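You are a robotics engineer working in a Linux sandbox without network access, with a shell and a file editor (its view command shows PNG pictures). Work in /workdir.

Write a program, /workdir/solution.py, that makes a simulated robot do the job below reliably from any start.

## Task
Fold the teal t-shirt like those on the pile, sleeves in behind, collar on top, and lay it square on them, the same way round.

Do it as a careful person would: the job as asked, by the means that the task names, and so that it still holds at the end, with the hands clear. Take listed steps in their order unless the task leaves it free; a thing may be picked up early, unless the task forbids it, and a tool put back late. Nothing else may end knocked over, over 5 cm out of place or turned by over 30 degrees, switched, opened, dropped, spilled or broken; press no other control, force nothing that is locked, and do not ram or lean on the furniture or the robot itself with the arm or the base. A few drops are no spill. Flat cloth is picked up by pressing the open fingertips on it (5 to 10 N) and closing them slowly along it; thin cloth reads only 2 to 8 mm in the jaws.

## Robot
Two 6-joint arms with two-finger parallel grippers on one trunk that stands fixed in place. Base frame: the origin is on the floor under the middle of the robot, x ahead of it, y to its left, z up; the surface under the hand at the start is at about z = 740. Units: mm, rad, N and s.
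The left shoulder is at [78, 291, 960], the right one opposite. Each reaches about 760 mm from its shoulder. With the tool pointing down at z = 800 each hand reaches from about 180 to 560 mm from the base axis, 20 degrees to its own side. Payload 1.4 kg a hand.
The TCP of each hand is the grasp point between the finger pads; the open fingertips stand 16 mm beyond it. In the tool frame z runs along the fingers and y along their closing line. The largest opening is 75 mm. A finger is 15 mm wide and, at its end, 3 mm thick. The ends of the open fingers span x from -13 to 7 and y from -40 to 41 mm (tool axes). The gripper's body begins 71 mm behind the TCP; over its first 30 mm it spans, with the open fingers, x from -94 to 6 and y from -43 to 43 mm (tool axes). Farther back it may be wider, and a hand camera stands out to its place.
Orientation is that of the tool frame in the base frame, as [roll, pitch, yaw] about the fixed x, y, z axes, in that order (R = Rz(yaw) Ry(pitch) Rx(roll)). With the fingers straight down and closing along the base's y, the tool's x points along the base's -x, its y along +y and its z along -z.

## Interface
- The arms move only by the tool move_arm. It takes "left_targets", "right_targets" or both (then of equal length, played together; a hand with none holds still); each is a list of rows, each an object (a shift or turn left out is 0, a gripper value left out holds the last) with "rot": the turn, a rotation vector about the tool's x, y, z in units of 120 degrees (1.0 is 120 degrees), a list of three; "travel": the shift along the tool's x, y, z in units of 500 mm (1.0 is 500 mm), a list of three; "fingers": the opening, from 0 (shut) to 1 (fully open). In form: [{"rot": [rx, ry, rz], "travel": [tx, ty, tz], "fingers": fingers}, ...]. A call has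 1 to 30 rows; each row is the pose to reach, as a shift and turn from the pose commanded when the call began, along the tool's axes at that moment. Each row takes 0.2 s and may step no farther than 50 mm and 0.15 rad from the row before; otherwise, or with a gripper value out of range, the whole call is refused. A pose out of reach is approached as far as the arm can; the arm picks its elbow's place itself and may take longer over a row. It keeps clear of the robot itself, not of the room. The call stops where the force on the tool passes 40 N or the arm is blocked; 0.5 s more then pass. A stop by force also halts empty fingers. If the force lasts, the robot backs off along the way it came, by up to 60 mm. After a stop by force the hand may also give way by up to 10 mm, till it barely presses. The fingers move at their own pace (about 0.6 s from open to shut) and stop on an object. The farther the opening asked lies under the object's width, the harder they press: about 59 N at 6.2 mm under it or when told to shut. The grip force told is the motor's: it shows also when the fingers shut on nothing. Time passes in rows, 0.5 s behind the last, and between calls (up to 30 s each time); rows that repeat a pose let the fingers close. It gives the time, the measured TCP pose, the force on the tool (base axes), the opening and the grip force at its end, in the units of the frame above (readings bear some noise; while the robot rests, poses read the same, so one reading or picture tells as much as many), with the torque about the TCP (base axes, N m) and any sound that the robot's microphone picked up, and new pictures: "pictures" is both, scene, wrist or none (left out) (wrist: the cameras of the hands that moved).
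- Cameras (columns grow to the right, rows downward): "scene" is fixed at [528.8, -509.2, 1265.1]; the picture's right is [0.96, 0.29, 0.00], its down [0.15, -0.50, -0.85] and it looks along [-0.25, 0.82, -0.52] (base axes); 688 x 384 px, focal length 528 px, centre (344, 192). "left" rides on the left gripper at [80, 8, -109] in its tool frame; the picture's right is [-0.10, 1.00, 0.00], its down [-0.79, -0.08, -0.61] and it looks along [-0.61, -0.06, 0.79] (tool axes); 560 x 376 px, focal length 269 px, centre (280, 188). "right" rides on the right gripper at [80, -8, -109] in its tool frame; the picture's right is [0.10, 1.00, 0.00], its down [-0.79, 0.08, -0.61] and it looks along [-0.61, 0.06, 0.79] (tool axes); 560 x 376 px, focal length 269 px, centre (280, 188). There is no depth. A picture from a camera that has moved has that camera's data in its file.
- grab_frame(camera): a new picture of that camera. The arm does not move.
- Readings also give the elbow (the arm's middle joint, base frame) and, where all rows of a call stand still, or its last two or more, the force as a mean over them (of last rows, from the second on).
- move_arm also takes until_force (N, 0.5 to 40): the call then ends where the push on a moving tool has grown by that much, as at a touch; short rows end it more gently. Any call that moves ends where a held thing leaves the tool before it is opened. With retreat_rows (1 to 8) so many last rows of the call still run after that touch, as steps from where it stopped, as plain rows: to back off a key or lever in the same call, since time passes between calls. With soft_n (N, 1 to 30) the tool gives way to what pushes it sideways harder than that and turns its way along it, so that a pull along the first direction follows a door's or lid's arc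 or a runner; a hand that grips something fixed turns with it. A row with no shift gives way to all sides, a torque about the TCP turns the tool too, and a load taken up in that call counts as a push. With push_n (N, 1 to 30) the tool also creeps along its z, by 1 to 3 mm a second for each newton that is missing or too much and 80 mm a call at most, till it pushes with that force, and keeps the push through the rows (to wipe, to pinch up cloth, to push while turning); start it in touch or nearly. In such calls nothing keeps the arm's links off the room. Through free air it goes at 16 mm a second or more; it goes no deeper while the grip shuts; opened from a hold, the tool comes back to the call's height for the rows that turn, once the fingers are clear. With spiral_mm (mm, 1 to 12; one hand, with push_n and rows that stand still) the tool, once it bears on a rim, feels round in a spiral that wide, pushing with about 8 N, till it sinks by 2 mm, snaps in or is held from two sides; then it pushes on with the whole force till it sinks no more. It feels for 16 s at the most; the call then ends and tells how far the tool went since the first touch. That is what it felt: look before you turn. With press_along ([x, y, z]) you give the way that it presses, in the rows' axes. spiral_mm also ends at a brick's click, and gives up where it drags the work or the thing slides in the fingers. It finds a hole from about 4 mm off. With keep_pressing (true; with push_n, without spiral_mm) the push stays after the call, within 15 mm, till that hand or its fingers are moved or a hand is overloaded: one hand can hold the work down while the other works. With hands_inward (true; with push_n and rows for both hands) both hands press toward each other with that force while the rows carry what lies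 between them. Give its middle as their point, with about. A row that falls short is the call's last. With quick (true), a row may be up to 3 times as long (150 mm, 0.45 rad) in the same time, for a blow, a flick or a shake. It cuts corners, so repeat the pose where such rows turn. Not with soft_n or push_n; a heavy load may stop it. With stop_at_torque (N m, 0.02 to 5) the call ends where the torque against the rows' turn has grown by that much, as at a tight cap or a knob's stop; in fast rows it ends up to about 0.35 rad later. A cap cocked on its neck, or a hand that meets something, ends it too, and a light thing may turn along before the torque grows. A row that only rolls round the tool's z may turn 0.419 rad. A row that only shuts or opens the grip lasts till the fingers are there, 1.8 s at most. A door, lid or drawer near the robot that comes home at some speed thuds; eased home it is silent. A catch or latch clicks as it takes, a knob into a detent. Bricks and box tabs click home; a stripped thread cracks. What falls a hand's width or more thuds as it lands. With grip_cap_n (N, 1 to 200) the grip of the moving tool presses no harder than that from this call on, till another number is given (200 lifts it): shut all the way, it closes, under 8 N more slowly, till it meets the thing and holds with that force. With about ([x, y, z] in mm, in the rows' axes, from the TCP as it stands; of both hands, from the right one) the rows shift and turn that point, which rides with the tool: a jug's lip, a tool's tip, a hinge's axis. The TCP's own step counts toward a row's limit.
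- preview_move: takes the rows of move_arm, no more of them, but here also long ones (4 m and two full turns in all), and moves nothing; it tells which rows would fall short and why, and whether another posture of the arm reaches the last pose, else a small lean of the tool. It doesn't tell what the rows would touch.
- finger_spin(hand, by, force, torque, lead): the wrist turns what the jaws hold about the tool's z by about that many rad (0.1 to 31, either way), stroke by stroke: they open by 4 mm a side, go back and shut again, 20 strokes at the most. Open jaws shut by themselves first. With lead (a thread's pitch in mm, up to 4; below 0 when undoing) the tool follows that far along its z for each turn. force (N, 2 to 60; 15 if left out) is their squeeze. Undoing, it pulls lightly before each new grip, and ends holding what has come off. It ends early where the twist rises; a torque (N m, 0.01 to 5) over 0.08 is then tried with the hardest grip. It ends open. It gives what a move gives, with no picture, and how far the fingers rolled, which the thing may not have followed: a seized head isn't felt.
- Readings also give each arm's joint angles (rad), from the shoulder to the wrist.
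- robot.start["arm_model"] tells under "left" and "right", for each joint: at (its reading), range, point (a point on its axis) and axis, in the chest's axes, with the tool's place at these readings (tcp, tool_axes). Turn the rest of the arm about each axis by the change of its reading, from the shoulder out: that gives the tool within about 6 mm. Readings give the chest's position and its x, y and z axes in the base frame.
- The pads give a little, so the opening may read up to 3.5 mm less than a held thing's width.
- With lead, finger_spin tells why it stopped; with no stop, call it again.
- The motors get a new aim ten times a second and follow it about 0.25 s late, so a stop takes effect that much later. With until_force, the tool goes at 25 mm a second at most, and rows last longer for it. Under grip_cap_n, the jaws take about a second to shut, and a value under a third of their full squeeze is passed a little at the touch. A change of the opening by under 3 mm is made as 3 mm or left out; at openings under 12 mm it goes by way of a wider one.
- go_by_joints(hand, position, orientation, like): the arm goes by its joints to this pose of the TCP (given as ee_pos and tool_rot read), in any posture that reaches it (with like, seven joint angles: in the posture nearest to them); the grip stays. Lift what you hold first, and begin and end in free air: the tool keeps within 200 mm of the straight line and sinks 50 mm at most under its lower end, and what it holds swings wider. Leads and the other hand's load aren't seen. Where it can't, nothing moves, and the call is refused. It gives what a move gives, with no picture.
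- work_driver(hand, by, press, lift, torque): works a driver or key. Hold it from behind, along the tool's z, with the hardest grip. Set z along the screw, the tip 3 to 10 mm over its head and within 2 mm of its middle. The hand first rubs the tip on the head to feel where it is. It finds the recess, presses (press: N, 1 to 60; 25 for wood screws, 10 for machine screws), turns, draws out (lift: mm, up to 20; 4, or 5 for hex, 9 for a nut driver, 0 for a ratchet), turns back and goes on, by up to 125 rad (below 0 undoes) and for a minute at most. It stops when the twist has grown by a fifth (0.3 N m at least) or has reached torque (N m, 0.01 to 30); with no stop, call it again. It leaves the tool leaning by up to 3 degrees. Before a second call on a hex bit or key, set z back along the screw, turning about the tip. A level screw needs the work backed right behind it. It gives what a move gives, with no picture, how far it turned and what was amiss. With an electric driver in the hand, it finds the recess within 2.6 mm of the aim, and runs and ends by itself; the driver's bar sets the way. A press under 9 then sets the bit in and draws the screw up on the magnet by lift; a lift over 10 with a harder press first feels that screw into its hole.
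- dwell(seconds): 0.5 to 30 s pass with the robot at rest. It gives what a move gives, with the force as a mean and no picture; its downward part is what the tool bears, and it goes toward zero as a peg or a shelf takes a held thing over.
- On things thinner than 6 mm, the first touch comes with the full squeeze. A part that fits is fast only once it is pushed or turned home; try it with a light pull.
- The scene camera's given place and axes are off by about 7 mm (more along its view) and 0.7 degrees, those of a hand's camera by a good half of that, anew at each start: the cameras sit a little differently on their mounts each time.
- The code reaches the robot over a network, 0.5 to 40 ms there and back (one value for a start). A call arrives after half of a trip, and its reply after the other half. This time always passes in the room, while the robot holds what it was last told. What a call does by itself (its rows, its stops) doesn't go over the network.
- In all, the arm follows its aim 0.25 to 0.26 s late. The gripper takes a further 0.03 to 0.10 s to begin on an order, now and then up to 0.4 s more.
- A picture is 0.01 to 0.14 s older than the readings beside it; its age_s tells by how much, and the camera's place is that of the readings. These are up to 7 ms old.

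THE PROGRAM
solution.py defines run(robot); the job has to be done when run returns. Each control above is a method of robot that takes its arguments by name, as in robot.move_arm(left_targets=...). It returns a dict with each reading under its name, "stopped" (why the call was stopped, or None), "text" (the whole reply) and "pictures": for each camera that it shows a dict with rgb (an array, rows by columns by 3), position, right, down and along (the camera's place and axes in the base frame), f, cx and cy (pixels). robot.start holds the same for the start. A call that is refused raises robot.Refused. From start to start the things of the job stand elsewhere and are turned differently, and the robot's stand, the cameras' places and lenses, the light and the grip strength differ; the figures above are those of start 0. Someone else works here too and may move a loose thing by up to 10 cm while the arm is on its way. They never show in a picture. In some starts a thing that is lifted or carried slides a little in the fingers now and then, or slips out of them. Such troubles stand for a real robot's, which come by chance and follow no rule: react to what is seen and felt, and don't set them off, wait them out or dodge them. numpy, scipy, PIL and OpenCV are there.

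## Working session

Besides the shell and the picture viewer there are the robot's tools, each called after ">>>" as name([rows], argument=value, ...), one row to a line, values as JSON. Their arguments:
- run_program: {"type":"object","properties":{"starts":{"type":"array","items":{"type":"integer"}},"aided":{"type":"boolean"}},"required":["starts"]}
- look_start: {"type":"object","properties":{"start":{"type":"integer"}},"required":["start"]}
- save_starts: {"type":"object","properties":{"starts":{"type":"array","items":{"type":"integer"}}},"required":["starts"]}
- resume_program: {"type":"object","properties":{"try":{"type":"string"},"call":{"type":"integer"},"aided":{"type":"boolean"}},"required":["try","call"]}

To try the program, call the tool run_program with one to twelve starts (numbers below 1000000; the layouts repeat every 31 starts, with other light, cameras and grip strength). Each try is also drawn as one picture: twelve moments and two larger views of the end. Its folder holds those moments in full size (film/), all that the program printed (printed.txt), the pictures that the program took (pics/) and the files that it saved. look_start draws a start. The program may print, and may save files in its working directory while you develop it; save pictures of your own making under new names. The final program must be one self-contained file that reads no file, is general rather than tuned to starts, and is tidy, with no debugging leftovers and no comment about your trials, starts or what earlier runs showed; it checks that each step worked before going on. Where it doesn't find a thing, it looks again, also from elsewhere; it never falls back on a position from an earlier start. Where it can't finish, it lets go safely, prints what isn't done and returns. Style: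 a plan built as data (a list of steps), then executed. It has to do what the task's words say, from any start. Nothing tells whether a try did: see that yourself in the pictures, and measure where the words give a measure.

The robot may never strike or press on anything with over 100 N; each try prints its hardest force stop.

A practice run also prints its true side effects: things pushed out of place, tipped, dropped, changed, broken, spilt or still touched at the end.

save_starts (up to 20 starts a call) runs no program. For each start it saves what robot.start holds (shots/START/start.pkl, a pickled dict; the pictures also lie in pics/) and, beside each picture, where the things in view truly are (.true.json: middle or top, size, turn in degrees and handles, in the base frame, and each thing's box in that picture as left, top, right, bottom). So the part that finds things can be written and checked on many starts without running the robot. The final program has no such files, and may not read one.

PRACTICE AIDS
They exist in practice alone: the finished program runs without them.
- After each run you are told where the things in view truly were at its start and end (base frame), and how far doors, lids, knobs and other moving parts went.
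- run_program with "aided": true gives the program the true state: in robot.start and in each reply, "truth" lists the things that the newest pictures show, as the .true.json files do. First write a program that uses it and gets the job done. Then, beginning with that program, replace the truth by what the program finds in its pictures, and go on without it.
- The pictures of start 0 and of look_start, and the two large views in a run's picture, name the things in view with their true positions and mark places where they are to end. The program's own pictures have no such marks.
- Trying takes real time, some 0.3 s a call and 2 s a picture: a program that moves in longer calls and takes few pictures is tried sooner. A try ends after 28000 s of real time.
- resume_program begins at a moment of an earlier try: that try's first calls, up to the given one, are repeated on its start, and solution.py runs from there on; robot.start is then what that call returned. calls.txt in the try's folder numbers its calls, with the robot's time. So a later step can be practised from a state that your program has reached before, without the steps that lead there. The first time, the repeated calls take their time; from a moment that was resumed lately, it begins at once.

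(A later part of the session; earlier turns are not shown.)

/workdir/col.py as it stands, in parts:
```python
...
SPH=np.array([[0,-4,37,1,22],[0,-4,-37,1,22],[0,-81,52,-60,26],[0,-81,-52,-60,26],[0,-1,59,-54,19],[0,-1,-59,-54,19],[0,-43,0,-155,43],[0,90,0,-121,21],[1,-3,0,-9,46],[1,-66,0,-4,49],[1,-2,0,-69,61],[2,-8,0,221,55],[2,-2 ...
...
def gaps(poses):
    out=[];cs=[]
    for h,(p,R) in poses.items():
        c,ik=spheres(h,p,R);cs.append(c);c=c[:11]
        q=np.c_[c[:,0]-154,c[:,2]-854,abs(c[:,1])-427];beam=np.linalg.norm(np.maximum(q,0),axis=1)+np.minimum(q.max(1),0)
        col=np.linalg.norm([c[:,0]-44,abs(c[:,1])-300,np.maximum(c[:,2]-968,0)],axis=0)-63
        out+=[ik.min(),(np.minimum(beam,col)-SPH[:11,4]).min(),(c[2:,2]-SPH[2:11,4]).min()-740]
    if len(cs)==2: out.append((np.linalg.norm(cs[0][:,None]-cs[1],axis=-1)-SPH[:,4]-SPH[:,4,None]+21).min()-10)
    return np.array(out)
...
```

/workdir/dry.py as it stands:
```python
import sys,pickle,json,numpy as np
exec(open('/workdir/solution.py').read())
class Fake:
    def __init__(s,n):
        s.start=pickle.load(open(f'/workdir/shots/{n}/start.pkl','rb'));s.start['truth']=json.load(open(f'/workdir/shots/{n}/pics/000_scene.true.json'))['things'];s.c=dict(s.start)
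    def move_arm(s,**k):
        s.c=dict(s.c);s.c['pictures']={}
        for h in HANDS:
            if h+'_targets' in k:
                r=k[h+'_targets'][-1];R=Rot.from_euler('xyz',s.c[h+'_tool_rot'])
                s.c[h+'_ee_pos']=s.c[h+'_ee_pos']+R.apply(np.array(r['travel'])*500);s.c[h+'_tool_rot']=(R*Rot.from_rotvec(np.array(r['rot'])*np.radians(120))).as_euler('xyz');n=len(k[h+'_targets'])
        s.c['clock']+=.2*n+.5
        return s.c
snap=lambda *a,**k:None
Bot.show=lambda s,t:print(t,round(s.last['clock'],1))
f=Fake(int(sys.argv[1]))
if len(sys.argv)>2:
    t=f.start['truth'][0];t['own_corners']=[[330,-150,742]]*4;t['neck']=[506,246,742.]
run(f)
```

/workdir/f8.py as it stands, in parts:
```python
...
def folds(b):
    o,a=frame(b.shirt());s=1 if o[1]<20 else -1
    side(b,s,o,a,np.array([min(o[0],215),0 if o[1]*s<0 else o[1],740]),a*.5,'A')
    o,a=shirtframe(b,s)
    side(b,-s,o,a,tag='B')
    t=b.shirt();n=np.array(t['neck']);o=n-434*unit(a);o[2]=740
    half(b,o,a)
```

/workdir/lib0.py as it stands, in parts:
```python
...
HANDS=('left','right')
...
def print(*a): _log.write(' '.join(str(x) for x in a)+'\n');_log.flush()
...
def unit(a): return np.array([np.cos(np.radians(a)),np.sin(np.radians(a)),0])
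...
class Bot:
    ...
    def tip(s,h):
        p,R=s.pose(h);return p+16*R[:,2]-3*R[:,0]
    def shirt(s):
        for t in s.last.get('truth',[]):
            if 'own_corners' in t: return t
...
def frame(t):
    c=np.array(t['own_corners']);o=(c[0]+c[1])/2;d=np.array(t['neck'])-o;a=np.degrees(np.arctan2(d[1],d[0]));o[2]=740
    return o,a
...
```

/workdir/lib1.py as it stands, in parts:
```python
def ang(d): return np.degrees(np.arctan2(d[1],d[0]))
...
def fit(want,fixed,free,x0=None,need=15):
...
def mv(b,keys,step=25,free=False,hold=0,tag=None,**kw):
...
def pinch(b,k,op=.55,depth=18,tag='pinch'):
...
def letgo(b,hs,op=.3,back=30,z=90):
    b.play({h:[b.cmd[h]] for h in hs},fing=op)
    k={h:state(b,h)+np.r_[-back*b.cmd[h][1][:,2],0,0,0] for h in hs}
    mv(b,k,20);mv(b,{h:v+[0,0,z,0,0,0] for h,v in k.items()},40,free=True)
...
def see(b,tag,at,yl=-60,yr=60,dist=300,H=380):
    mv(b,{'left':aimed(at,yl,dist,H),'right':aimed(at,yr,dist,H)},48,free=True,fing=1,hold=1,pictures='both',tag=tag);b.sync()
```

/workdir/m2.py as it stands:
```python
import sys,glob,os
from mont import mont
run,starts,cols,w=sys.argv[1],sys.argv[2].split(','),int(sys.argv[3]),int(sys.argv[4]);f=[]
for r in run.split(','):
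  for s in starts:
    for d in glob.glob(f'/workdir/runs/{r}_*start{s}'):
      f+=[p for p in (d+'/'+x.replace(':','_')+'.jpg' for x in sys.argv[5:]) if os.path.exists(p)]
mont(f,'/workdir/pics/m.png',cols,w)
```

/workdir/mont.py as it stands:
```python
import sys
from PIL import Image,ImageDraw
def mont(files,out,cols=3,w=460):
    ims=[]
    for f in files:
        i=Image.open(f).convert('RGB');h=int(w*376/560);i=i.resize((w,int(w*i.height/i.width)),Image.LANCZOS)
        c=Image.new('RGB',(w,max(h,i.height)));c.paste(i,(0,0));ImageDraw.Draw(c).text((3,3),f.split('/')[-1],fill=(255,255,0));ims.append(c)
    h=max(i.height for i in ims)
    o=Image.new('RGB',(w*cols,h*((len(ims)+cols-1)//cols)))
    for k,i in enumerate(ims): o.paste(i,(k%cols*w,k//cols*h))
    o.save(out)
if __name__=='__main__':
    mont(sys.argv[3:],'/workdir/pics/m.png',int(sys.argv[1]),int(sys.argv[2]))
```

View /workdir/pics/m.png

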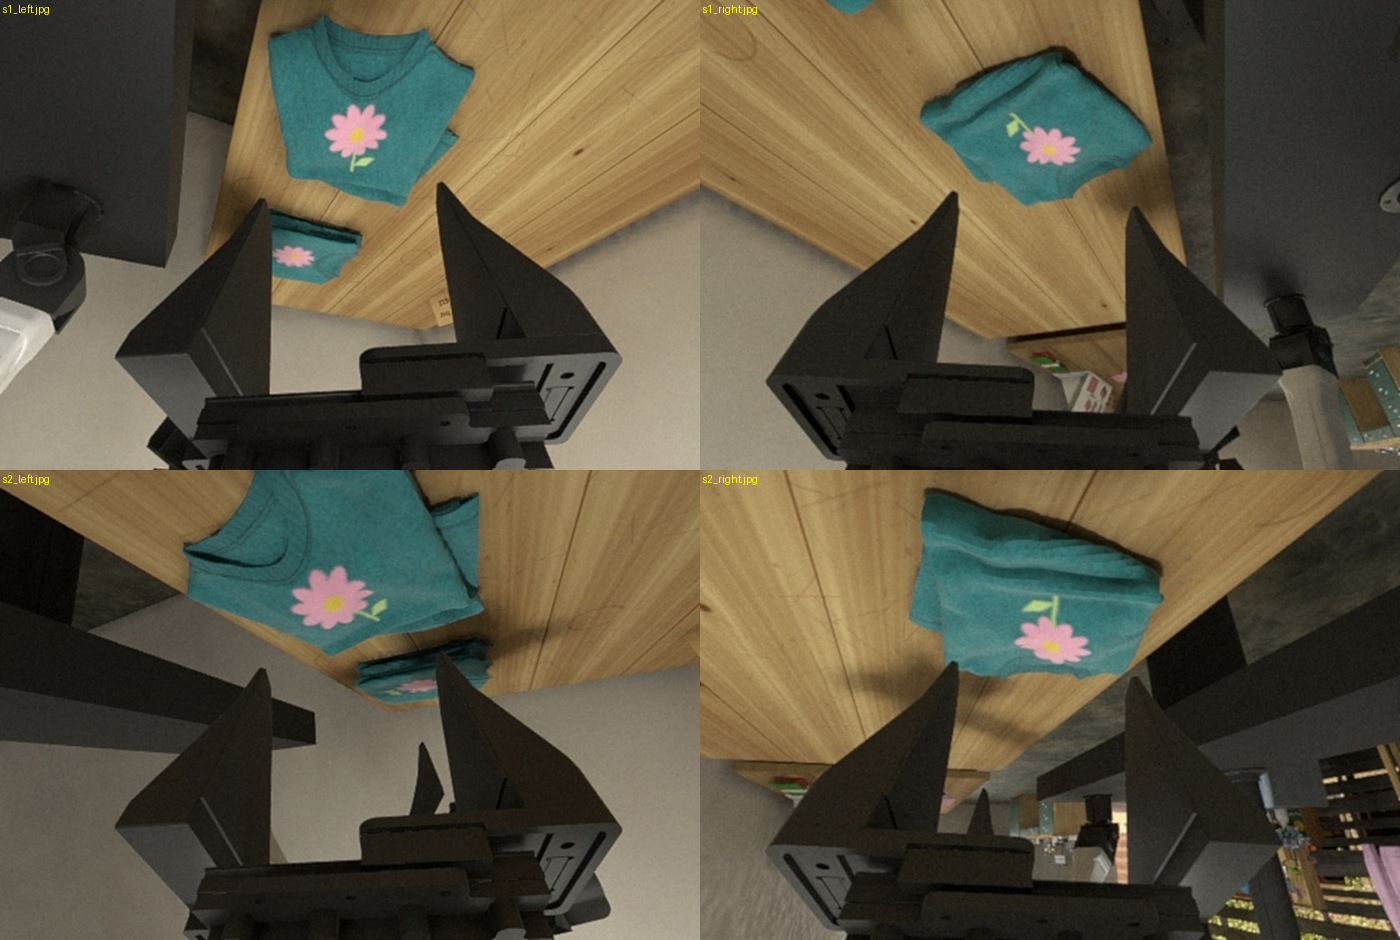

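```bash
cd /workdir
cat > f14.py <<'E'
UH,US,V=30,392,92
def loc(o,a,u,v=0,z=0): return np.r_[o[:2],740.+z]+u*unit(a)+v*unit(a+90)
def prepull(b,o,a):
    d=o[0]-225
    if d<25: return
    k=lambda x,z,e=0:{'left':(loc(o,a,28,110+e,z)-x*unit(a*.6),a,0,0),'right':(loc(o,a,28,-110-e,z)-x*unit(a*.6),a,0,0)}
    k2=lambda x,z,e=0:{h:(v[0],a+(-60 if h=='left' else 60),0,0) for h,v in k(x,z,e).items()}
    pinch(b,k(0,0),op=.45,tag='Ppinch')
    mv(b,[k(5,20,8),k(d,20,8),k(d+5,6,8)],20,fing=0,hold=1,pictures='both',tag='Ppull')
    letgo(b,HANDS);see(b,'P',loc(o,a,200),-30,30)
def side(b,s,o,a,o2,a2,tag):
    far,near=('left','right') if s>0 else ('right','left')
    def ln(i,z,r=0,e=3,k=0):
        oo=o+(o2-o)*k;aa=a+(a2-a)*k
        return {far:(loc(oo,aa,US+e,s*(V-i),z),aa,tf,-s*r),near:(loc(oo,aa,UH-e,s*(V-i),z),aa,-8,-s*r*.5)}
    tf=20;tf=fit({h:np.r_[v[0],v[1:]] for h,v in ln(0,-18).items()},{},False)[0][far][4];print('tf',tf)
    pinch(b,ln(0,0,0,0),tag=tag+'pinch')
    mv(b,[ln(15,70),ln(70,150),ln(150,190)],30,hold=2,fing=0,pictures='both',tag=tag+'up')
    mv(b,[ln(150,160,12),ln(60,75,25),ln(10,40,25),ln(0,30,25,k=1),ln(-15,8,25,k=1)],22,hold=1,fing=0,pictures='both',tag=tag+'down')
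    letgo(b,HANDS);see(b,tag,loc(o2,a2,220))
def half(b,o,a,h=235,ins=50,roll=60,op=.8,U=216):
    def ln(x,z,v,r=roll,aa=a):
        c=loc(o,a,U+x,0,z);w=v*unit(aa+90)
        return {'left':(c+w,aa,0,-r),'right':(c-w,aa,0,r)}
    dz,dv=37.5*op*np.sin(np.radians(roll)),37.5*op*np.cos(np.radians(roll))
    E=96
    mv(b,ln(0,130,E+30),45,free=True,fing=op)
    mv(b,[ln(0,dz+15,E+25-dv),ln(0,dz-8,E+18-dv)],20,fing=op,hold=1,tag='H0')
    v=E-ins-dv+12
    mv(b,ln(0,dz-8,v),10,fing=op,hold=1,pictures='both',tag='H1')
    mv(b,ln(0,dz,v),10,fing=0,hold=4,pictures='both',tag='H2')
    v+=10
    mv(b,[ln(0,120,v,75),ln(20,h,v,80),ln(120,h+5,v,80)],25,fing=0,hold=2,pictures='both',tag='Hup')
    mv(b,[ln(115,h-25,v,80),ln(-20,90,v,72),ln(-90,40,v,62),ln(-110,25,v,58)],22,fing=0,hold=1,pictures='both',tag='Hdown')
    letgo(b,HANDS,.2,70);see(b,'H',loc(o,a,U))
def shirtframe(b,s):
    t=b.shirt();c=np.array(t['own_corners']);h,sl=(c[1],c[2]) if s>0 else (c[0],c[3])
    a=ang(sl-h)+s*13.9;o=h+s*166.5*unit(a+90);o[2]=740;print('frame',o,a);return o,a
def strip(b):
    o,a=frame(b.shirt());prepull(b,o,a)
    o,a=frame(b.shirt());ys=[loc(o,a,u)[1] for u in (UH,US)];s=1 if sum(ys)<0 else -1
    o2=np.array([np.clip(o[0],215,235),s*max(0,max(s*y for y in ys)),740]);print('first',s,o,a,o2)
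    side(b,s,o,a,o2,0,'A')
    o,a=shirtframe(b,s);side(b,-s,o,a,o,a,'B')
    t=b.shirt();n=np.array(t['neck']);c=np.array(t['own_corners']);a=ang(n-(c[0]+c[1])/2)
    return n-434*unit(a),a
E
cat > e14.py <<'E'
def run(robot):
    b=Bot(robot);o,a=strip(b);half(b,o,a)
E
python3 - <<'E'
s=open('/workdir/col.py').read()
s=s.replace("(c[2:,2]-SPH[2:11,4]).min()-740]","(c[2:,2]-SPH[2:11,4]).min()-700]")
open('/workdir/col.py','w').write(s)
E
cat lib0.py col.py lib1.py f14.py e14.py > solution.py; for s in 10 11 15 12 16 0; do python3 dry.py $s; echo == $s; grep  'TIGHT\|tf\|first' -A0 log.txt | grep -v '^--' | tr '\n' ';'; echo; done; tail -22 log.txt
```

```text
== 10
first -1 [225.5  52.5 740. ] 4.955448940052241 [225.5   0.  740. ];tf 35.38296401068314;tf 21.650387246119422;
== 11
first -1 [206.  15. 740.] 3.0335744591957625 [215.   0. 740.];tf 26.14979324468709;tf 20.69234670774904;
== 15
first -1 [221.  -51.5 740. ] 17.49575787718643 [221.         -42.48094441 740.        ];tf 33.35075485801471;tf 20.0;
== 12
first -1 [254.5 122.5 740. ] 1.12071809753473 [235.   0. 740.];tf 44.78049725398409;tf 24.919084024994334;
== 16
first 1 [ 350.5 -134.   740. ] 25.826744369957886 [235.          36.77530973 740.        ];tf 32.5483005060653;tf 55.16514115339923;TIGHT Bdown [   7.  363.   82.   50.  134.  141.  -19.  721.    9.  815.   26.   61.;
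== 0
first -1 [259.  -9. 740.] 7.943471810590411 [235.          -4.85411904 740.        ];tf 38.93539021201546;tf 26.728873257980148;
     {'left': [365.0, 151.0, 1029.0, -60.0, 19.0, 0.0], 'right': [365.0, -161.0, 1029.0, 60.0, 19.0, 0.0]}
frame [259.14609795  -8.88331677 740.        ] 7.990887465947216
tf 26.728873257980148
Bpinch 34.9
Bup 37.8
     {'left': [658.0, -11.0, 930.0, 6.0, 50.0, -19.0], 'right': [294.0, -63.0, 930.0, 8.0, -6.0, 3.0]}
Bdown 41.3
     {'left': [635.0, 152.0, 748.0, 8.0, 27.0, -25.0], 'right': [271.0, 101.0, 748.0, 8.0, -5.0, -8.0]}
B 46.7
     {'left': [387.0, 178.0, 1029.0, -60.0, 19.0, -0.0], 'right': [387.0, -135.0, 1029.0, 60.0, 19.0, 0.0]}
H0 51.9
     {'left': [459.0, 119.0, 758.0, 8.0, 0.0, -60.0], 'right': [487.0, -77.0, 758.0, 8.0, -0.0, 60.0]}
H1 53.8
     {'left': [467.0, 63.0, 758.0, 8.0, 0.0, -60.0], 'right': [479.0, -22.0, 758.0, 8.0, -0.0, 60.0]}
H2 55.3
     {'left': [467.0, 63.0, 766.0, 8.0, 0.0, -60.0], 'right': [479.0, -22.0, 766.0, 8.0, -0.0, 60.0]}
Hup 59.0
     {'left': [585.0, 90.0, 980.0, 8.0, 0.0, -80.0], 'right': [599.0, -15.0, 980.0, 6.0, 7.0, 85.0]}
Hdown 63.1
     {'left': [357.0, 58.0, 765.0, 8.0, -0.0, -58.0], 'right': [371.0, -47.0, 765.0, 8.0, -0.0, 58.0]}
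H 69.5
     {'left': [383.0, 177.0, 1029.0, -60.0, 19.0, 0.0], 'right': [383.0, -135.0, 1029.0, 60.0, 19.0, 0.0]}
```

>>> run_program(starts=[10,11,15,12,16,0,8,20], aided=true)

```text
start 10: the program ran to its end; ended at 75 s after 30 calls; force stops 1, the hardest at 40 N; side effects: none; picture: runs/019_start10/film.png
truly, at the start (base frame, mm): teal t-shirt middle [456.0, 73.0, 742.0], its own corners (two of the hem, then the upper outer ends) [[211.0, 218.0, 742.0], [240.0, -113.0, 742.0], [592.0, -169.0, 743.0], [548.0, 334.0, 743.0]], the middle of its top edge [658.0, 90.0, 742.0], 100% lying open; folded teal t-shirt middle [394.0, -312.0, 771.0], turned -100.0 degrees; folded teal t-shirt middle [404.0, -315.0, 750.0], turned -103.0 degrees
truly, at the end (base frame, mm): teal t-shirt middle [488.0, 5.0, 751.0], its own corners (two of the hem, then the upper outer ends) [[258.0, 47.0, 742.0], [316.0, -94.0, 742.0], [645.0, 37.0, 745.0], [611.0, -22.0, 748.0]], the middle of its top edge [669.0, -18.0, 742.0], 45% lying open; folded teal t-shirt middle [394.0, -312.0, 771.0], turned -100.0 degrees; folded teal t-shirt middle [404.0, -315.0, 750.0], turned -103.0 degrees

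start 11: the program ran to its end; ended at 79 s after 30 calls; force stops 2, the hardest at 40 N; side effects: none; picture: runs/019_start11/film.png
truly, at the start (base frame, mm): teal t-shirt middle [437.0, 27.0, 742.0], its own corners (two of the hem, then the upper outer ends) [[197.0, 181.0, 742.0], [215.0, -151.0, 742.0], [565.0, -219.0, 743.0], [538.0, 285.0, 743.0]], the middle of its top edge [640.0, 38.0, 742.0], 100% lying open; folded teal t-shirt middle [281.0, -466.0, 771.0], turned -107.0 degrees; folded teal t-shirt middle [291.0, -465.0, 750.0], turned -109.0 degrees
truly, at the end (base frame, mm): teal t-shirt middle [399.0, -1.0, 754.0], its own corners (two of the hem, then the upper outer ends) [[463.0, 72.0, 756.0], [480.0, -79.0, 741.0], [478.0, -17.0, 746.0], [475.0, 52.0, 744.0]], the middle of its top edge [517.0, 5.0, 742.0], 32% lying open; folded teal t-shirt middle [281.0, -466.0, 771.0], turned -107.0 degrees; folded teal t-shirt middle [291.0, -465.0, 750.0], turned -109.0 degrees

start 15: the program ran to its end; ended at 70 s after 30 calls; force stops 1, the hardest at 40 N; side effects: none; picture: runs/019_start15/film.png
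truly, at the start (base frame, mm): teal t-shirt middle [442.0, 18.0, 742.0], its own corners (two of the hem, then the upper outer ends) [[171.0, 107.0, 742.0], [271.0, -210.0, 742.0], [627.0, -188.0, 743.0], [475.0, 293.0, 743.0]], the middle of its top edge [635.0, 79.0, 742.0], 100% lying open; folded teal t-shirt middle [451.0, -367.0, 771.0], turned -106.0 degrees; folded teal t-shirt middle [460.0, -366.0, 750.0], turned -109.0 degrees
truly, at the end (base frame, mm): teal t-shirt middle [467.0, -40.0, 752.0], its own corners (two of the hem, then the upper outer ends) [[222.0, -13.0, 742.0], [323.0, -190.0, 745.0], [614.0, 6.0, 747.0], [575.0, -67.0, 750.0]], the middle of its top edge [646.0, -21.0, 742.0], 49% lying open; folded teal t-shirt middle [451.0, -367.0, 771.0], turned -106.0 degrees; folded teal t-shirt middle [460.0, -366.0, 750.0], turned -109.0 degrees

start 12: the program ran to its end; ended at 87 s after 39 calls; force stops 1, the hardest at 40 N; side effects: none; picture: runs/019_start12/film.png
truly, at the start (base frame, mm): teal t-shirt middle [486.0, 127.0, 742.0], its own corners (two of the hem, then the upper outer ends) [[251.0, 289.0, 742.0], [258.0, -44.0, 742.0], [606.0, -123.0, 743.0], [596.0, 382.0, 743.0]], the middle of its top edge [689.0, 131.0, 742.0], 100% lying open; folded teal t-shirt middle [447.0, -378.0, 771.0], turned -70.0 degrees; folded teal t-shirt middle [456.0, -369.0, 750.0], turned -73.0 degrees
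truly, at the end (base frame, mm): teal t-shirt middle [428.0, 29.0, 760.0], its own corners (two of the hem, then the upper outer ends) [[452.0, 101.0, 746.0], [359.0, 18.0, 741.0], [546.0, 35.0, 743.0], [473.0, 21.0, 762.0]], the middle of its top edge [521.0, 51.0, 747.0], 26% lying open; folded teal t-shirt middle [447.0, -378.0, 771.0], turned -70.0 degrees; folded teal t-shirt middle [456.0, -369.0, 750.0], turned -73.0 degrees

start 16: the program ran to its end; ended at 88 s after 39 calls; force stops 1, the hardest at 40 N; side effects: none; picture: runs/019_start16/film.png
truly, at the start (base frame, mm): teal t-shirt middle [559.0, -33.0, 742.0], its own corners (two of the hem, then the upper outer ends) [[278.0, 16.0, 742.0], [423.0, -284.0, 742.0], [772.0, -211.0, 743.0], [552.0, 244.0, 743.0]], the middle of its top edge [741.0, 55.0, 742.0], 100% lying open; folded teal t-shirt middle [392.0, -545.0, 771.0], turned -96.0 degrees; folded teal t-shirt middle [402.0, -548.0, 750.0], turned -98.0 degrees
truly, at the end (base frame, mm): teal t-shirt middle [445.0, 12.0, 747.0], its own corners (two of the hem, then the upper outer ends) [[215.0, 36.0, 742.0], [220.0, -4.0, 742.0], [576.0, 57.0, 745.0], [560.0, -44.0, 741.0]], the middle of its top edge [640.0, 13.0, 742.0], 51% lying open

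start 0: the program ran to its end; ended at 85 s after 39 calls; force stops 1, the hardest at 40 N; side effects: none; picture: runs/019_start0/film.png
truly, at the start (base frame, mm): teal t-shirt middle [488.0, 23.0, 742.0], its own corners (two of the hem, then the upper outer ends) [[236.0, 156.0, 742.0], [282.0, -174.0, 742.0], [637.0, -211.0, 743.0], [567.0, 289.0, 743.0]], the middle of its top edge [689.0, 51.0, 742.0], 100% lying open; folded teal t-shirt middle [380.0, -452.0, 771.0], turned -90.0 degrees; folded teal t-shirt middle [390.0, -449.0, 750.0], turned -92.0 degrees
truly, at the end (base frame, mm): teal t-shirt middle [456.0, -12.0, 760.0], its own corners (two of the hem, then the upper outer ends) [[459.0, 52.0, 743.0], [400.0, -67.0, 742.0], [597.0, 26.0, 745.0], [485.0, 27.0, 747.0]], the middle of its top edge [560.0, 13.0, 748.0], 27% lying open; folded teal t-shirt middle [380.0, -452.0, 771.0], turned -90.0 degrees; folded teal t-shirt middle [390.0, -449.0, 750.0], turned -92.0 degrees

start 8: the program ran to its end; ended at 78 s after 30 calls; force stops 1, the hardest at 40 N; side effects: none; picture: runs/019_start8/film.png
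truly, at the start (base frame, mm): teal t-shirt middle [431.0, 91.0, 742.0], its own corners (two of the hem, then the upper outer ends) [[177.0, 220.0, 742.0], [228.0, -109.0, 742.0], [583.0, -141.0, 743.0], [505.0, 358.0, 743.0]], the middle of its top edge [631.0, 122.0, 742.0], 100% lying open; folded teal t-shirt middle [394.0, -436.0, 771.0], turned -62.0 degrees; folded teal t-shirt middle [400.0, -432.0, 750.0], turned -64.0 degrees
truly, at the end (base frame, mm): teal t-shirt middle [423.0, -30.0, 762.0], its own corners (two of the hem, then the upper outer ends) [[312.0, -33.0, 743.0], [480.0, -84.0, 750.0], [476.0, -1.0, 767.0], [536.0, -33.0, 741.0]], the middle of its top edge [506.0, -69.0, 758.0], 23% lying open; folded teal t-shirt middle [394.0, -436.0, 771.0], turned -62.0 degrees; folded teal t-shirt middle [400.0, -432.0, 750.0], turned -64.0 degrees

start 20: the program ran to its end; ended at 77 s after 30 calls; force stops 1, the hardest at 40 N; side effects: none; picture: runs/019_start20/film.png
truly, at the start (base frame, mm): teal t-shirt middle [474.0, -13.0, 742.0], its own corners (two of the hem, then the upper outer ends) [[219.0, 114.0, 742.0], [272.0, -214.0, 742.0], [628.0, -244.0, 743.0], [547.0, 254.0, 743.0]], the middle of its top edge [674.0, 19.0, 742.0], 100% lying open; folded teal t-shirt middle [429.0, -432.0, 771.0], turned -60.0 degrees; folded teal t-shirt middle [435.0, -427.0, 750.0], turned -62.0 degrees
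truly, at the end (base frame, mm): teal t-shirt middle [473.0, 35.0, 749.0], its own corners (two of the hem, then the upper outer ends) [[240.0, 70.0, 742.0], [264.0, 48.0, 746.0], [605.0, 61.0, 745.0], [587.0, -12.0, 741.0]], the middle of its top edge [654.0, 9.0, 742.0], 52% lying open; folded teal t-shirt middle [429.0, -432.0, 771.0], turned -60.0 degrees; folded teal t-shirt middle [435.0, -427.0, 750.0], turned -62.0 degrees
```

```bash
cd /workdir; for s in 10 11 15 12 16 0 8 20; do echo == $s; grep 'NOTE\|TIGHT\|^H call' runs/019_start$s/log.txt | cut -c1-170; grep -A2 '^Ppull\|^Aup\|^Bup\|^Hup' runs/019_start$s/log.txt | grep -o 'gap [0-9.]*' | tr '\n' ' '; echo; done; python3 m2.py 019 10,11,15,12,16,0,8,20 5 330 A:left B:left Hup:scene H:left H:right
```

```text
== 10
NOTE ['stopped in row 5 (right hand): the force on the tool passed its limit at 40 N (the readings are from after the stop); the commanded pose is now the measured one']
H call 30 t=75.1 real 199 
gap 0.0 gap 3.1 gap 2.0 gap 2.7 gap 0.0 gap 0.0 
== 11
NOTE ['stopped in row 8 (left hand): the force on the tool passed its limit at 40 N (the readings are from after the stop); the commanded pose is now the measured one']
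NOTE ['stopped in row 6 (right hand): the force on the tool passed its limit at 40 N (the readings are from after the stop); the commanded pose is now the measured one']
H call 30 t=78.7 real 289 
gap 4.0 gap 3.3 gap 3.4 gap 3.5 gap 2.1 gap 2.4 
== 15
NOTE ['stopped in row 4 (left hand): the force on the tool passed its limit at 40 N (the readings are from after the stop); the commanded pose is now the measured one']
H call 30 t=70.2 real 210 
gap 0.0 gap 1.6 gap 3.8 gap 3.2 gap 0.0 gap 0.0 
== 12
NOTE ['stopped in row 4 (right hand): the force on the tool passed its limit at 40 N (the readings are from after the stop); the commanded pose is now the measured one']
H call 39 t=86.7 real 285 
gap 2.8 gap 3.2 gap 3.6 gap 1.6 gap 3.2 gap 3.6 gap 2.0 gap 0.0 
== 16
NOTE ['stopped in row 5 (right hand): the force on the tool passed its limit at 40 N (the readings are from after the stop); the commanded pose is now the measured one']
H call 39 t=87.6 real 246 
gap 2.7 gap 1.9 gap 3.8 gap 3.8 gap 3.4 gap 3.4 gap 0.0 gap 0.0 
== 0
NOTE ['stopped in row 6 (left hand): the force on the tool passed its limit at 40 N (the readings are from after the stop); the commanded pose is now the measured one']
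H call 39 t=84.6 real 267 
gap 2.4 gap 3.0 gap 0.0 gap 2.1 gap 3.3 gap 3.9 gap 1.8 gap 0.0 
== 8
NOTE ['stopped in row 5 (left hand): the force on the tool passed its limit at 40 N (the readings are from after the stop); the commanded pose is now the measured one']
H call 30 t=77.7 real 283 
gap 4.0 gap 3.2 gap 4.1 gap 2.9 gap 0.0 gap 2.9 
== 20
NOTE ['stopped in row 3 (right hand): the force on the tool passed its limit at 40 N (the readings are from after the stop); the commanded pose is now the measured one']
H call 30 t=76.9 real 229 
gap 3.4 gap 3.7 gap 2.4 gap 3.4 gap 0.0 gap 0.0 
```

View /workdir/pics/m.png

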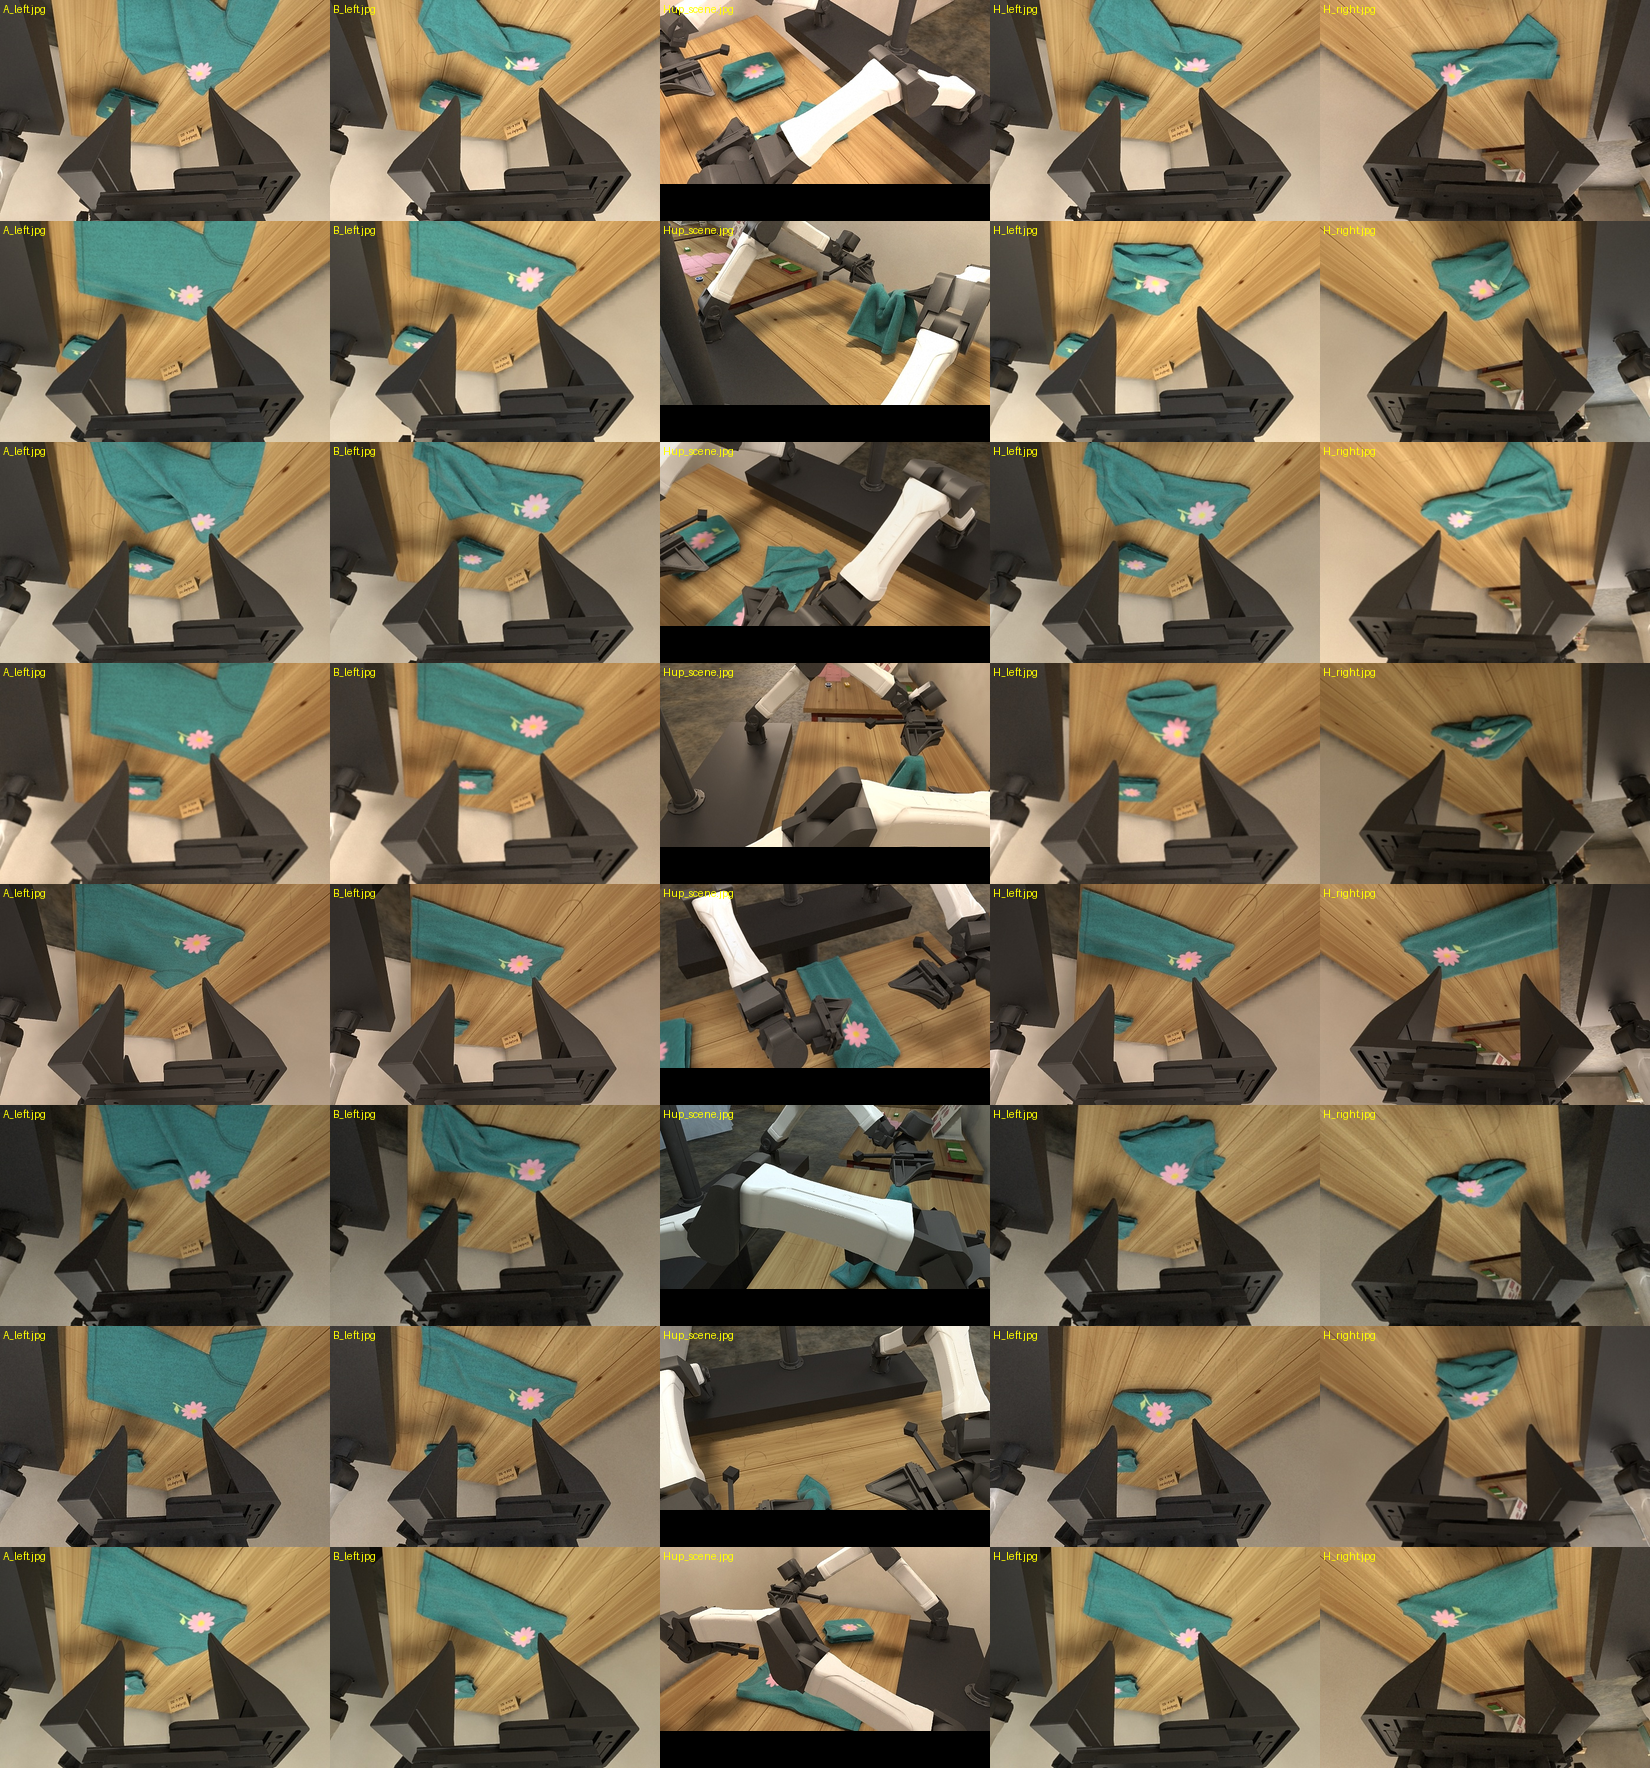

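```bash
cd /workdir && for s in 10 15 0 11; do grep -A2 '^Apinch' runs/019_start$s/log.txt | cut -c1-130; done; for s in 11 12 16 8; do echo == $s; grep -A2 '^H[012] ' runs/019_start$s/log.txt | grep -v '^--' | cut -c1-130; done;  grep '^B call' runs/019_start*/log.txt; python3 m2.py 019 11,16 4 420 H1:left H1:right H2:left H1:scene
```

```text
Apinch call 4 t=11.3 real 30 
    l tip [263. -37. 742.] err [-0. -0. 20.] [-1.  0.  0.] F [-2.  4. 10.] gap 0.0 32.7
    r tip [636.  -1. 747.] err [12.  4. 25.] [ 1. -3.  0.] F [-6. -3.  4.] gap 3.1 16.6
Apinch call 4 t=6.7 real 15 
    l tip [ 280. -135.  744.] err [ 3. -5. 22.] [-2.  0. -0.] F [-0.  3.  7.] gap 0.0 29.1
    r tip [629. -20. 739.] err [ 6.  1. 17.] [ 1. -2. -0.] F [-5. -2.  3.] gap 1.6 48.6
Apinch call 13 t=23.0 real 73 
    l tip [ 263. -102.  745.] err [-1.  1. 23.] [-1.  0.  0.] F [-1.  3.  5.] gap 0.0 36.2
    r tip [635. -46. 754.] err [12.  6. 32.] [ 1. -3.  0.] F [-2. -1.  4.] gap 2.1 10.7
Apinch call 4 t=10.7 real 47 
    l tip [243. -77. 749.] err [ 2. -1. 27.] [-1.  0.  0.] F [-2.  5. 10.] gap 4.1 14.3
    r tip [616. -53. 751.] err [13.  3. 29.] [ 1. -3. -0.] F [-3. -2.  6.] gap 3.4 14.8
== 11
H0 call 22 t=55.2 real 204 stopped in row 8 (left hand): the force on the tool passed its limit at 40 N (the readings are from aft
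    l tip [401. 105. 771.] err [0. 0. 0.] [0. 0. 0.] F [ 0.  0. -0.] gap 59.9 0.0
    r tip [428. -97. 773.] err [0. 0. 0.] [0. 0. 0.] F [ 1.  1. -2.] gap 59.6 0.0
H1 call 23 t=56.9 real 210 stopped in row 6 (right hand): the force on the tool passed its limit at 40 N (the readings are from af
    l tip [410.  74. 771.] err [0. 0. 0.] [0. 0. 0.] F [-0. -2. -0.] gap 59.8 0.0
    r tip [429. -71. 768.] err [0. 0. 0.] [0. 0. 0.] F [ 1. -0.  0.] gap 59.6 0.1
H2 call 24 t=59.1 real 221 
    l tip [409.  46. 769.] err [-0.  2.  3.] [-0. -0.  0.] F [-1.  2.  2.] gap 2.1 56.0
    r tip [419. -42. 765.] err [ 0. -1. -1.] [ 0.  0. -0.] F [ 3. -0. -1.] gap 2.5 56.1
== 12
H0 call 31 t=68.2 real 225 
    l tip [406.  94. 766.] err [-1.  2.  8.] [-0. -1. -0.] F [-2.  3.  4.] gap 60.0 0.0
    r tip [ 428. -102.  768.] err [ 5.  3. 10.] [ 0. -2.  0.] F [ 0. -1.  2.] gap 60.0 0.1
H1 call 32 t=69.5 real 229 stopped in row 4 (right hand): the force on the tool passed its limit at 40 N (the readings are from af
    l tip [412.  73. 768.] err [0. 0. 0.] [0. 0. 0.] F [ 0. -0. -2.] gap 60.0 0.1
    r tip [432. -90. 769.] err [0. 0. 0.] [0. 0. 0.] F [ 4. -1. -2.] gap 60.0 0.0
H2 call 33 t=71.9 real 239 
    l tip [411.  39. 769.] err [-0.  2.  3.] [-0. -0. -0.] F [-2.  0.  2.] gap 2.4 55.9
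    r tip [417. -51. 763.] err [-1. -2. -3.] [0. 0. 0.] F [ 2. -1. -2.] gap 0.0 42.9
== 16
H0 call 31 t=69.3 real 224 
    l tip [427. 114. 770.] err [ 4.  0. 12.] [-0. -1. -0.] F [-1.  2.  4.] gap 59.3 0.0
    r tip [425. -91. 772.] err [ 4. -7. 14.] [-0. -1. -0.] F [-1. -3.  5.] gap 59.7 0.0
H1 call 32 t=70.6 real 228 stopped in row 5 (right hand): the force on the tool passed its limit at 40 N (the readings are from af
    l tip [432.  97. 771.] err [0. 0. 0.] [0. 0. 0.] F [-1. -1.  0.] gap 59.7 0.0
    r tip [434. -76. 774.] err [0. 0. 0.] [0. 0. 0.] F [ 3. -2. -0.] gap 59.7 0.0
H2 call 33 t=73.0 real 231 
    l tip [425.  60. 768.] err [3. 2. 2.] [-1. -1.  0.] F [1. 1. 0.] gap 0.0 42.9
    r tip [420. -29. 769.] err [-2. -1.  3.] [ 0. -0.  0.] F [-2. -1.  2.] gap 0.0 41.8
== 8
H0 call 22 t=59.3 real 220 
    l tip [407. 109. 770.] err [ 2.  5. 12.] [-0. -1.  0.] F [-3.  1.  4.] gap 59.8 0.0
    r tip [421. -92. 771.] err [ 5.  1. 12.] [ 0. -1.  0.] F [-0. -1.  1.] gap 59.6 0.0
H1 call 23 t=60.8 real 225 stopped in row 5 (left hand): the force on the tool passed its limit at 40 N (the readings are from aft
    l tip [418.  89. 773.] err [0. 0. 0.] [0. 0. 0.] F [ 1. -0.  0.] gap 59.8 0.0
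    r tip [422. -61. 772.] err [0. 0. 0.] [0. 0. 0.] F [-2.  1.  0.] gap 59.6 0.1
H2 call 24 t=63.2 real 236 
    l tip [409.  49. 769.] err [1. 0. 3.] [-0. -0.  0.] F [-1.  1.  2.] gap 0.0 41.5
    r tip [416. -39. 769.] err [ 3. -2.  3.] [ 1. -1. -0.] F [ 0. -1. -0.] gap 2.9 54.3
runs/019_start0/log.txt:B call 29 t=60.4 real 205 
runs/019_start10/log.txt:B call 20 t=50.8 real 171 
runs/019_start11/log.txt:B call 20 t=49.7 real 201 
runs/019_start12/log.txt:B call 29 t=62.8 real 222 
runs/019_start15/log.txt:B call 20 t=45.5 real 166 
runs/019_start16/log.txt:B call 29 t=64.2 real 222 
runs/019_start20/log.txt:B call 20 t=53.1 real 193 
runs/019_start8/log.txt:B call 20 t=54.2 real 217 
```

View /workdir/pics/m.png

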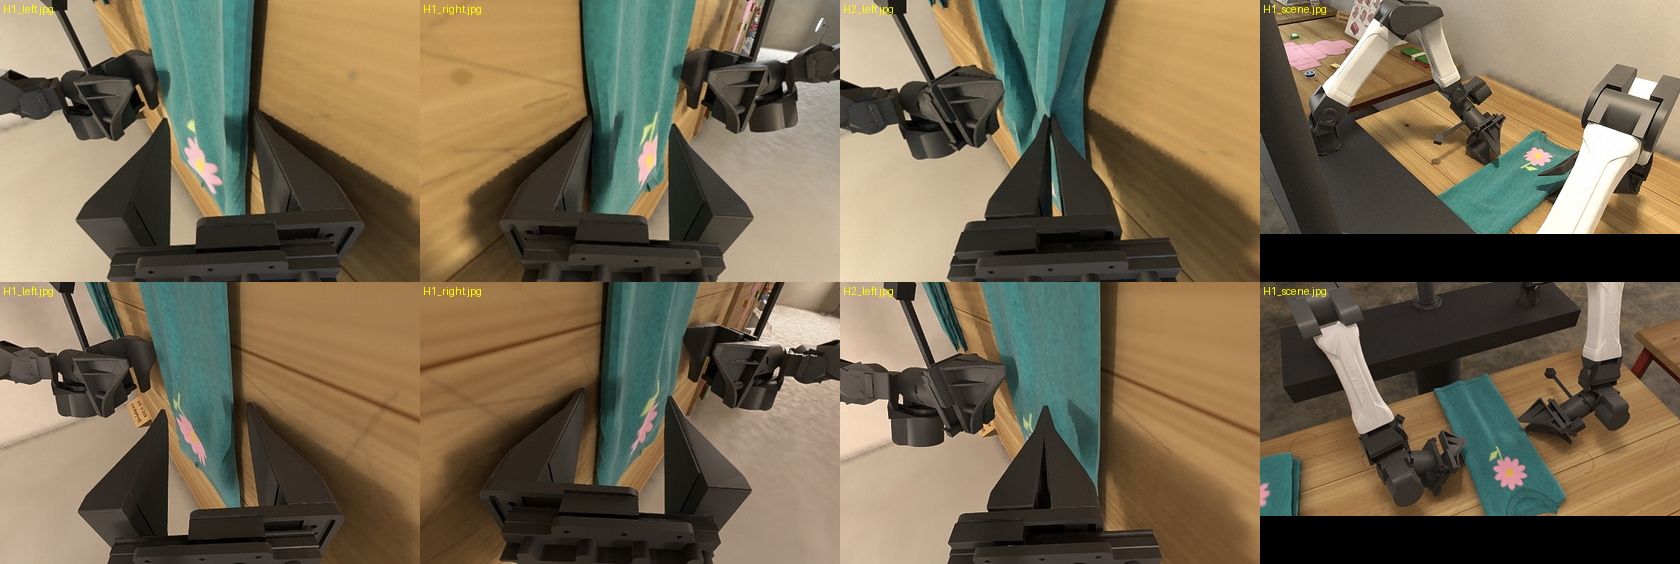

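```bash
cd /workdir
cat > e15.py <<'E'
def stripframe(b):
    t=b.shirt();n=np.array(t['neck']);c=np.array(t['own_corners']);a=ang(n-(c[0]+c[1])/2);return n-434*unit(a),a
def half(b,o,a,h=228,ins=55,roll=52,op=.8,U=218,rl=80):
    dzs={h:0 for h in HANDS}
    def ln(x,z,v,r=roll,aa=a):
        c=loc(o,a,U+x,0,z);w=v*unit(aa+90)
        return {'left':(c+w+dzs['left']*Z,aa,0,-r),'right':(c-w+dzs['right']*Z,aa,0,r)}
    dz,dv=37.5*op*np.sin(np.radians(roll)),37.5*op*np.cos(np.radians(roll))
    E=94
    mv(b,ln(0,130,E+30),45,free=True,fing=op)
    mv(b,ln(0,dz+18,E+18-dv),25,fing=op,hold=1,tag='H00')
    mv(b,ln(0,dz-10,E+18-dv),6,fing=op,hold=1,tag='H0')
    for k in HANDS: dzs[k]=b.tip(k)[2]-740-dz
    v=E-ins-dv
    mv(b,[ln(0,dz-3,E+14-dv),ln(0,dz-3,E-dv-15),ln(0,dz+2,E-dv-25),ln(0,dz+2,v)],4.5,fing=op,hold=1,pictures='both',tag='H1')
    v=E-ins-5
    mv(b,ln(0,dz,v),4,fing=0,hold=4,pictures='both',tag='H2')
    for k in HANDS: dzs[k]=0
    v+=16
    mv(b,[ln(0,120,v,70)],25,fing=0,hold=1,pictures='both',tag='H3')
    mv(b,[ln(20,h,v,rl),ln(120,h+5,v,rl)],25,fing=0,hold=2,pictures='both',tag='Hup')
    mv(b,[ln(115,h-25,v,rl),ln(-20,90,v,72),ln(-90,40,v,58),ln(-110,25,v-8,52)],22,fing=0,hold=1,pictures='both',tag='Hdown')
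    letgo(b,HANDS,.2,70);see(b,'H',loc(o,a,U))
def run(robot):
    b=Bot(robot);o,a=stripframe(b);print(o,a);half(b,o,a)
E
cat lib0.py col.py lib1.py f14.py e15.py > solution.py; python3 dry.py 11; grep -v '^  ' log.txt
```

```text
[206.60816627  15.03223001 742.        ] 3.0335744591957625
H00 3.4
H0 5.1
H1 9.6
H2 11.7
H3 13.4
Hup 16.3
Hdown 20.4
H 26.6
```

>>> resume_program(try="019_start16", call=29, aided=true)

```text
start 16: the program ran to its end; ended at 97 s after 12 calls; force stops 0; side effects: none; picture: runs/020_start16/film.png
truly, at the start (base frame, mm): teal t-shirt middle [559.0, -33.0, 742.0], its own corners (two of the hem, then the upper outer ends) [[278.0, 16.0, 742.0], [423.0, -284.0, 742.0], [772.0, -211.0, 743.0], [552.0, 244.0, 743.0]], the middle of its top edge [741.0, 55.0, 742.0], 100% lying open; folded teal t-shirt middle [392.0, -545.0, 771.0], turned -96.0 degrees; folded teal t-shirt middle [402.0, -548.0, 750.0], turned -98.0 degrees
truly, at the end (base frame, mm): teal t-shirt middle [398.0, 19.0, 753.0], its own corners (two of the hem, then the upper outer ends) [[449.0, 62.0, 745.0], [444.0, -84.0, 752.0], [506.0, -22.0, 742.0], [445.0, 11.0, 746.0]], the middle of its top edge [532.0, 46.0, 742.0], 35% lying open
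```

>>> resume_program(try="019_start8", call=20, aided=true)

```text
start 8: the program ran to its end; ended at 83 s after 12 calls; force stops 0; side effects: none; picture: runs/021_start8/film.png
truly, at the start (base frame, mm): teal t-shirt middle [431.0, 91.0, 742.0], its own corners (two of the hem, then the upper outer ends) [[177.0, 220.0, 742.0], [228.0, -109.0, 742.0], [583.0, -141.0, 743.0], [505.0, 358.0, 743.0]], the middle of its top edge [631.0, 122.0, 742.0], 100% lying open; folded teal t-shirt middle [394.0, -436.0, 771.0], turned -62.0 degrees; folded teal t-shirt middle [400.0, -432.0, 750.0], turned -64.0 degrees
truly, at the end (base frame, mm): teal t-shirt middle [395.0, 17.0, 753.0], its own corners (two of the hem, then the upper outer ends) [[454.0, 59.0, 747.0], [469.0, -58.0, 745.0], [468.0, -9.0, 741.0], [493.0, 48.0, 741.0]], the middle of its top edge [517.0, 36.0, 742.0], 34% lying open; folded teal t-shirt middle [394.0, -436.0, 771.0], turned -62.0 degrees; folded teal t-shirt middle [400.0, -432.0, 750.0], turned -64.0 degrees
```

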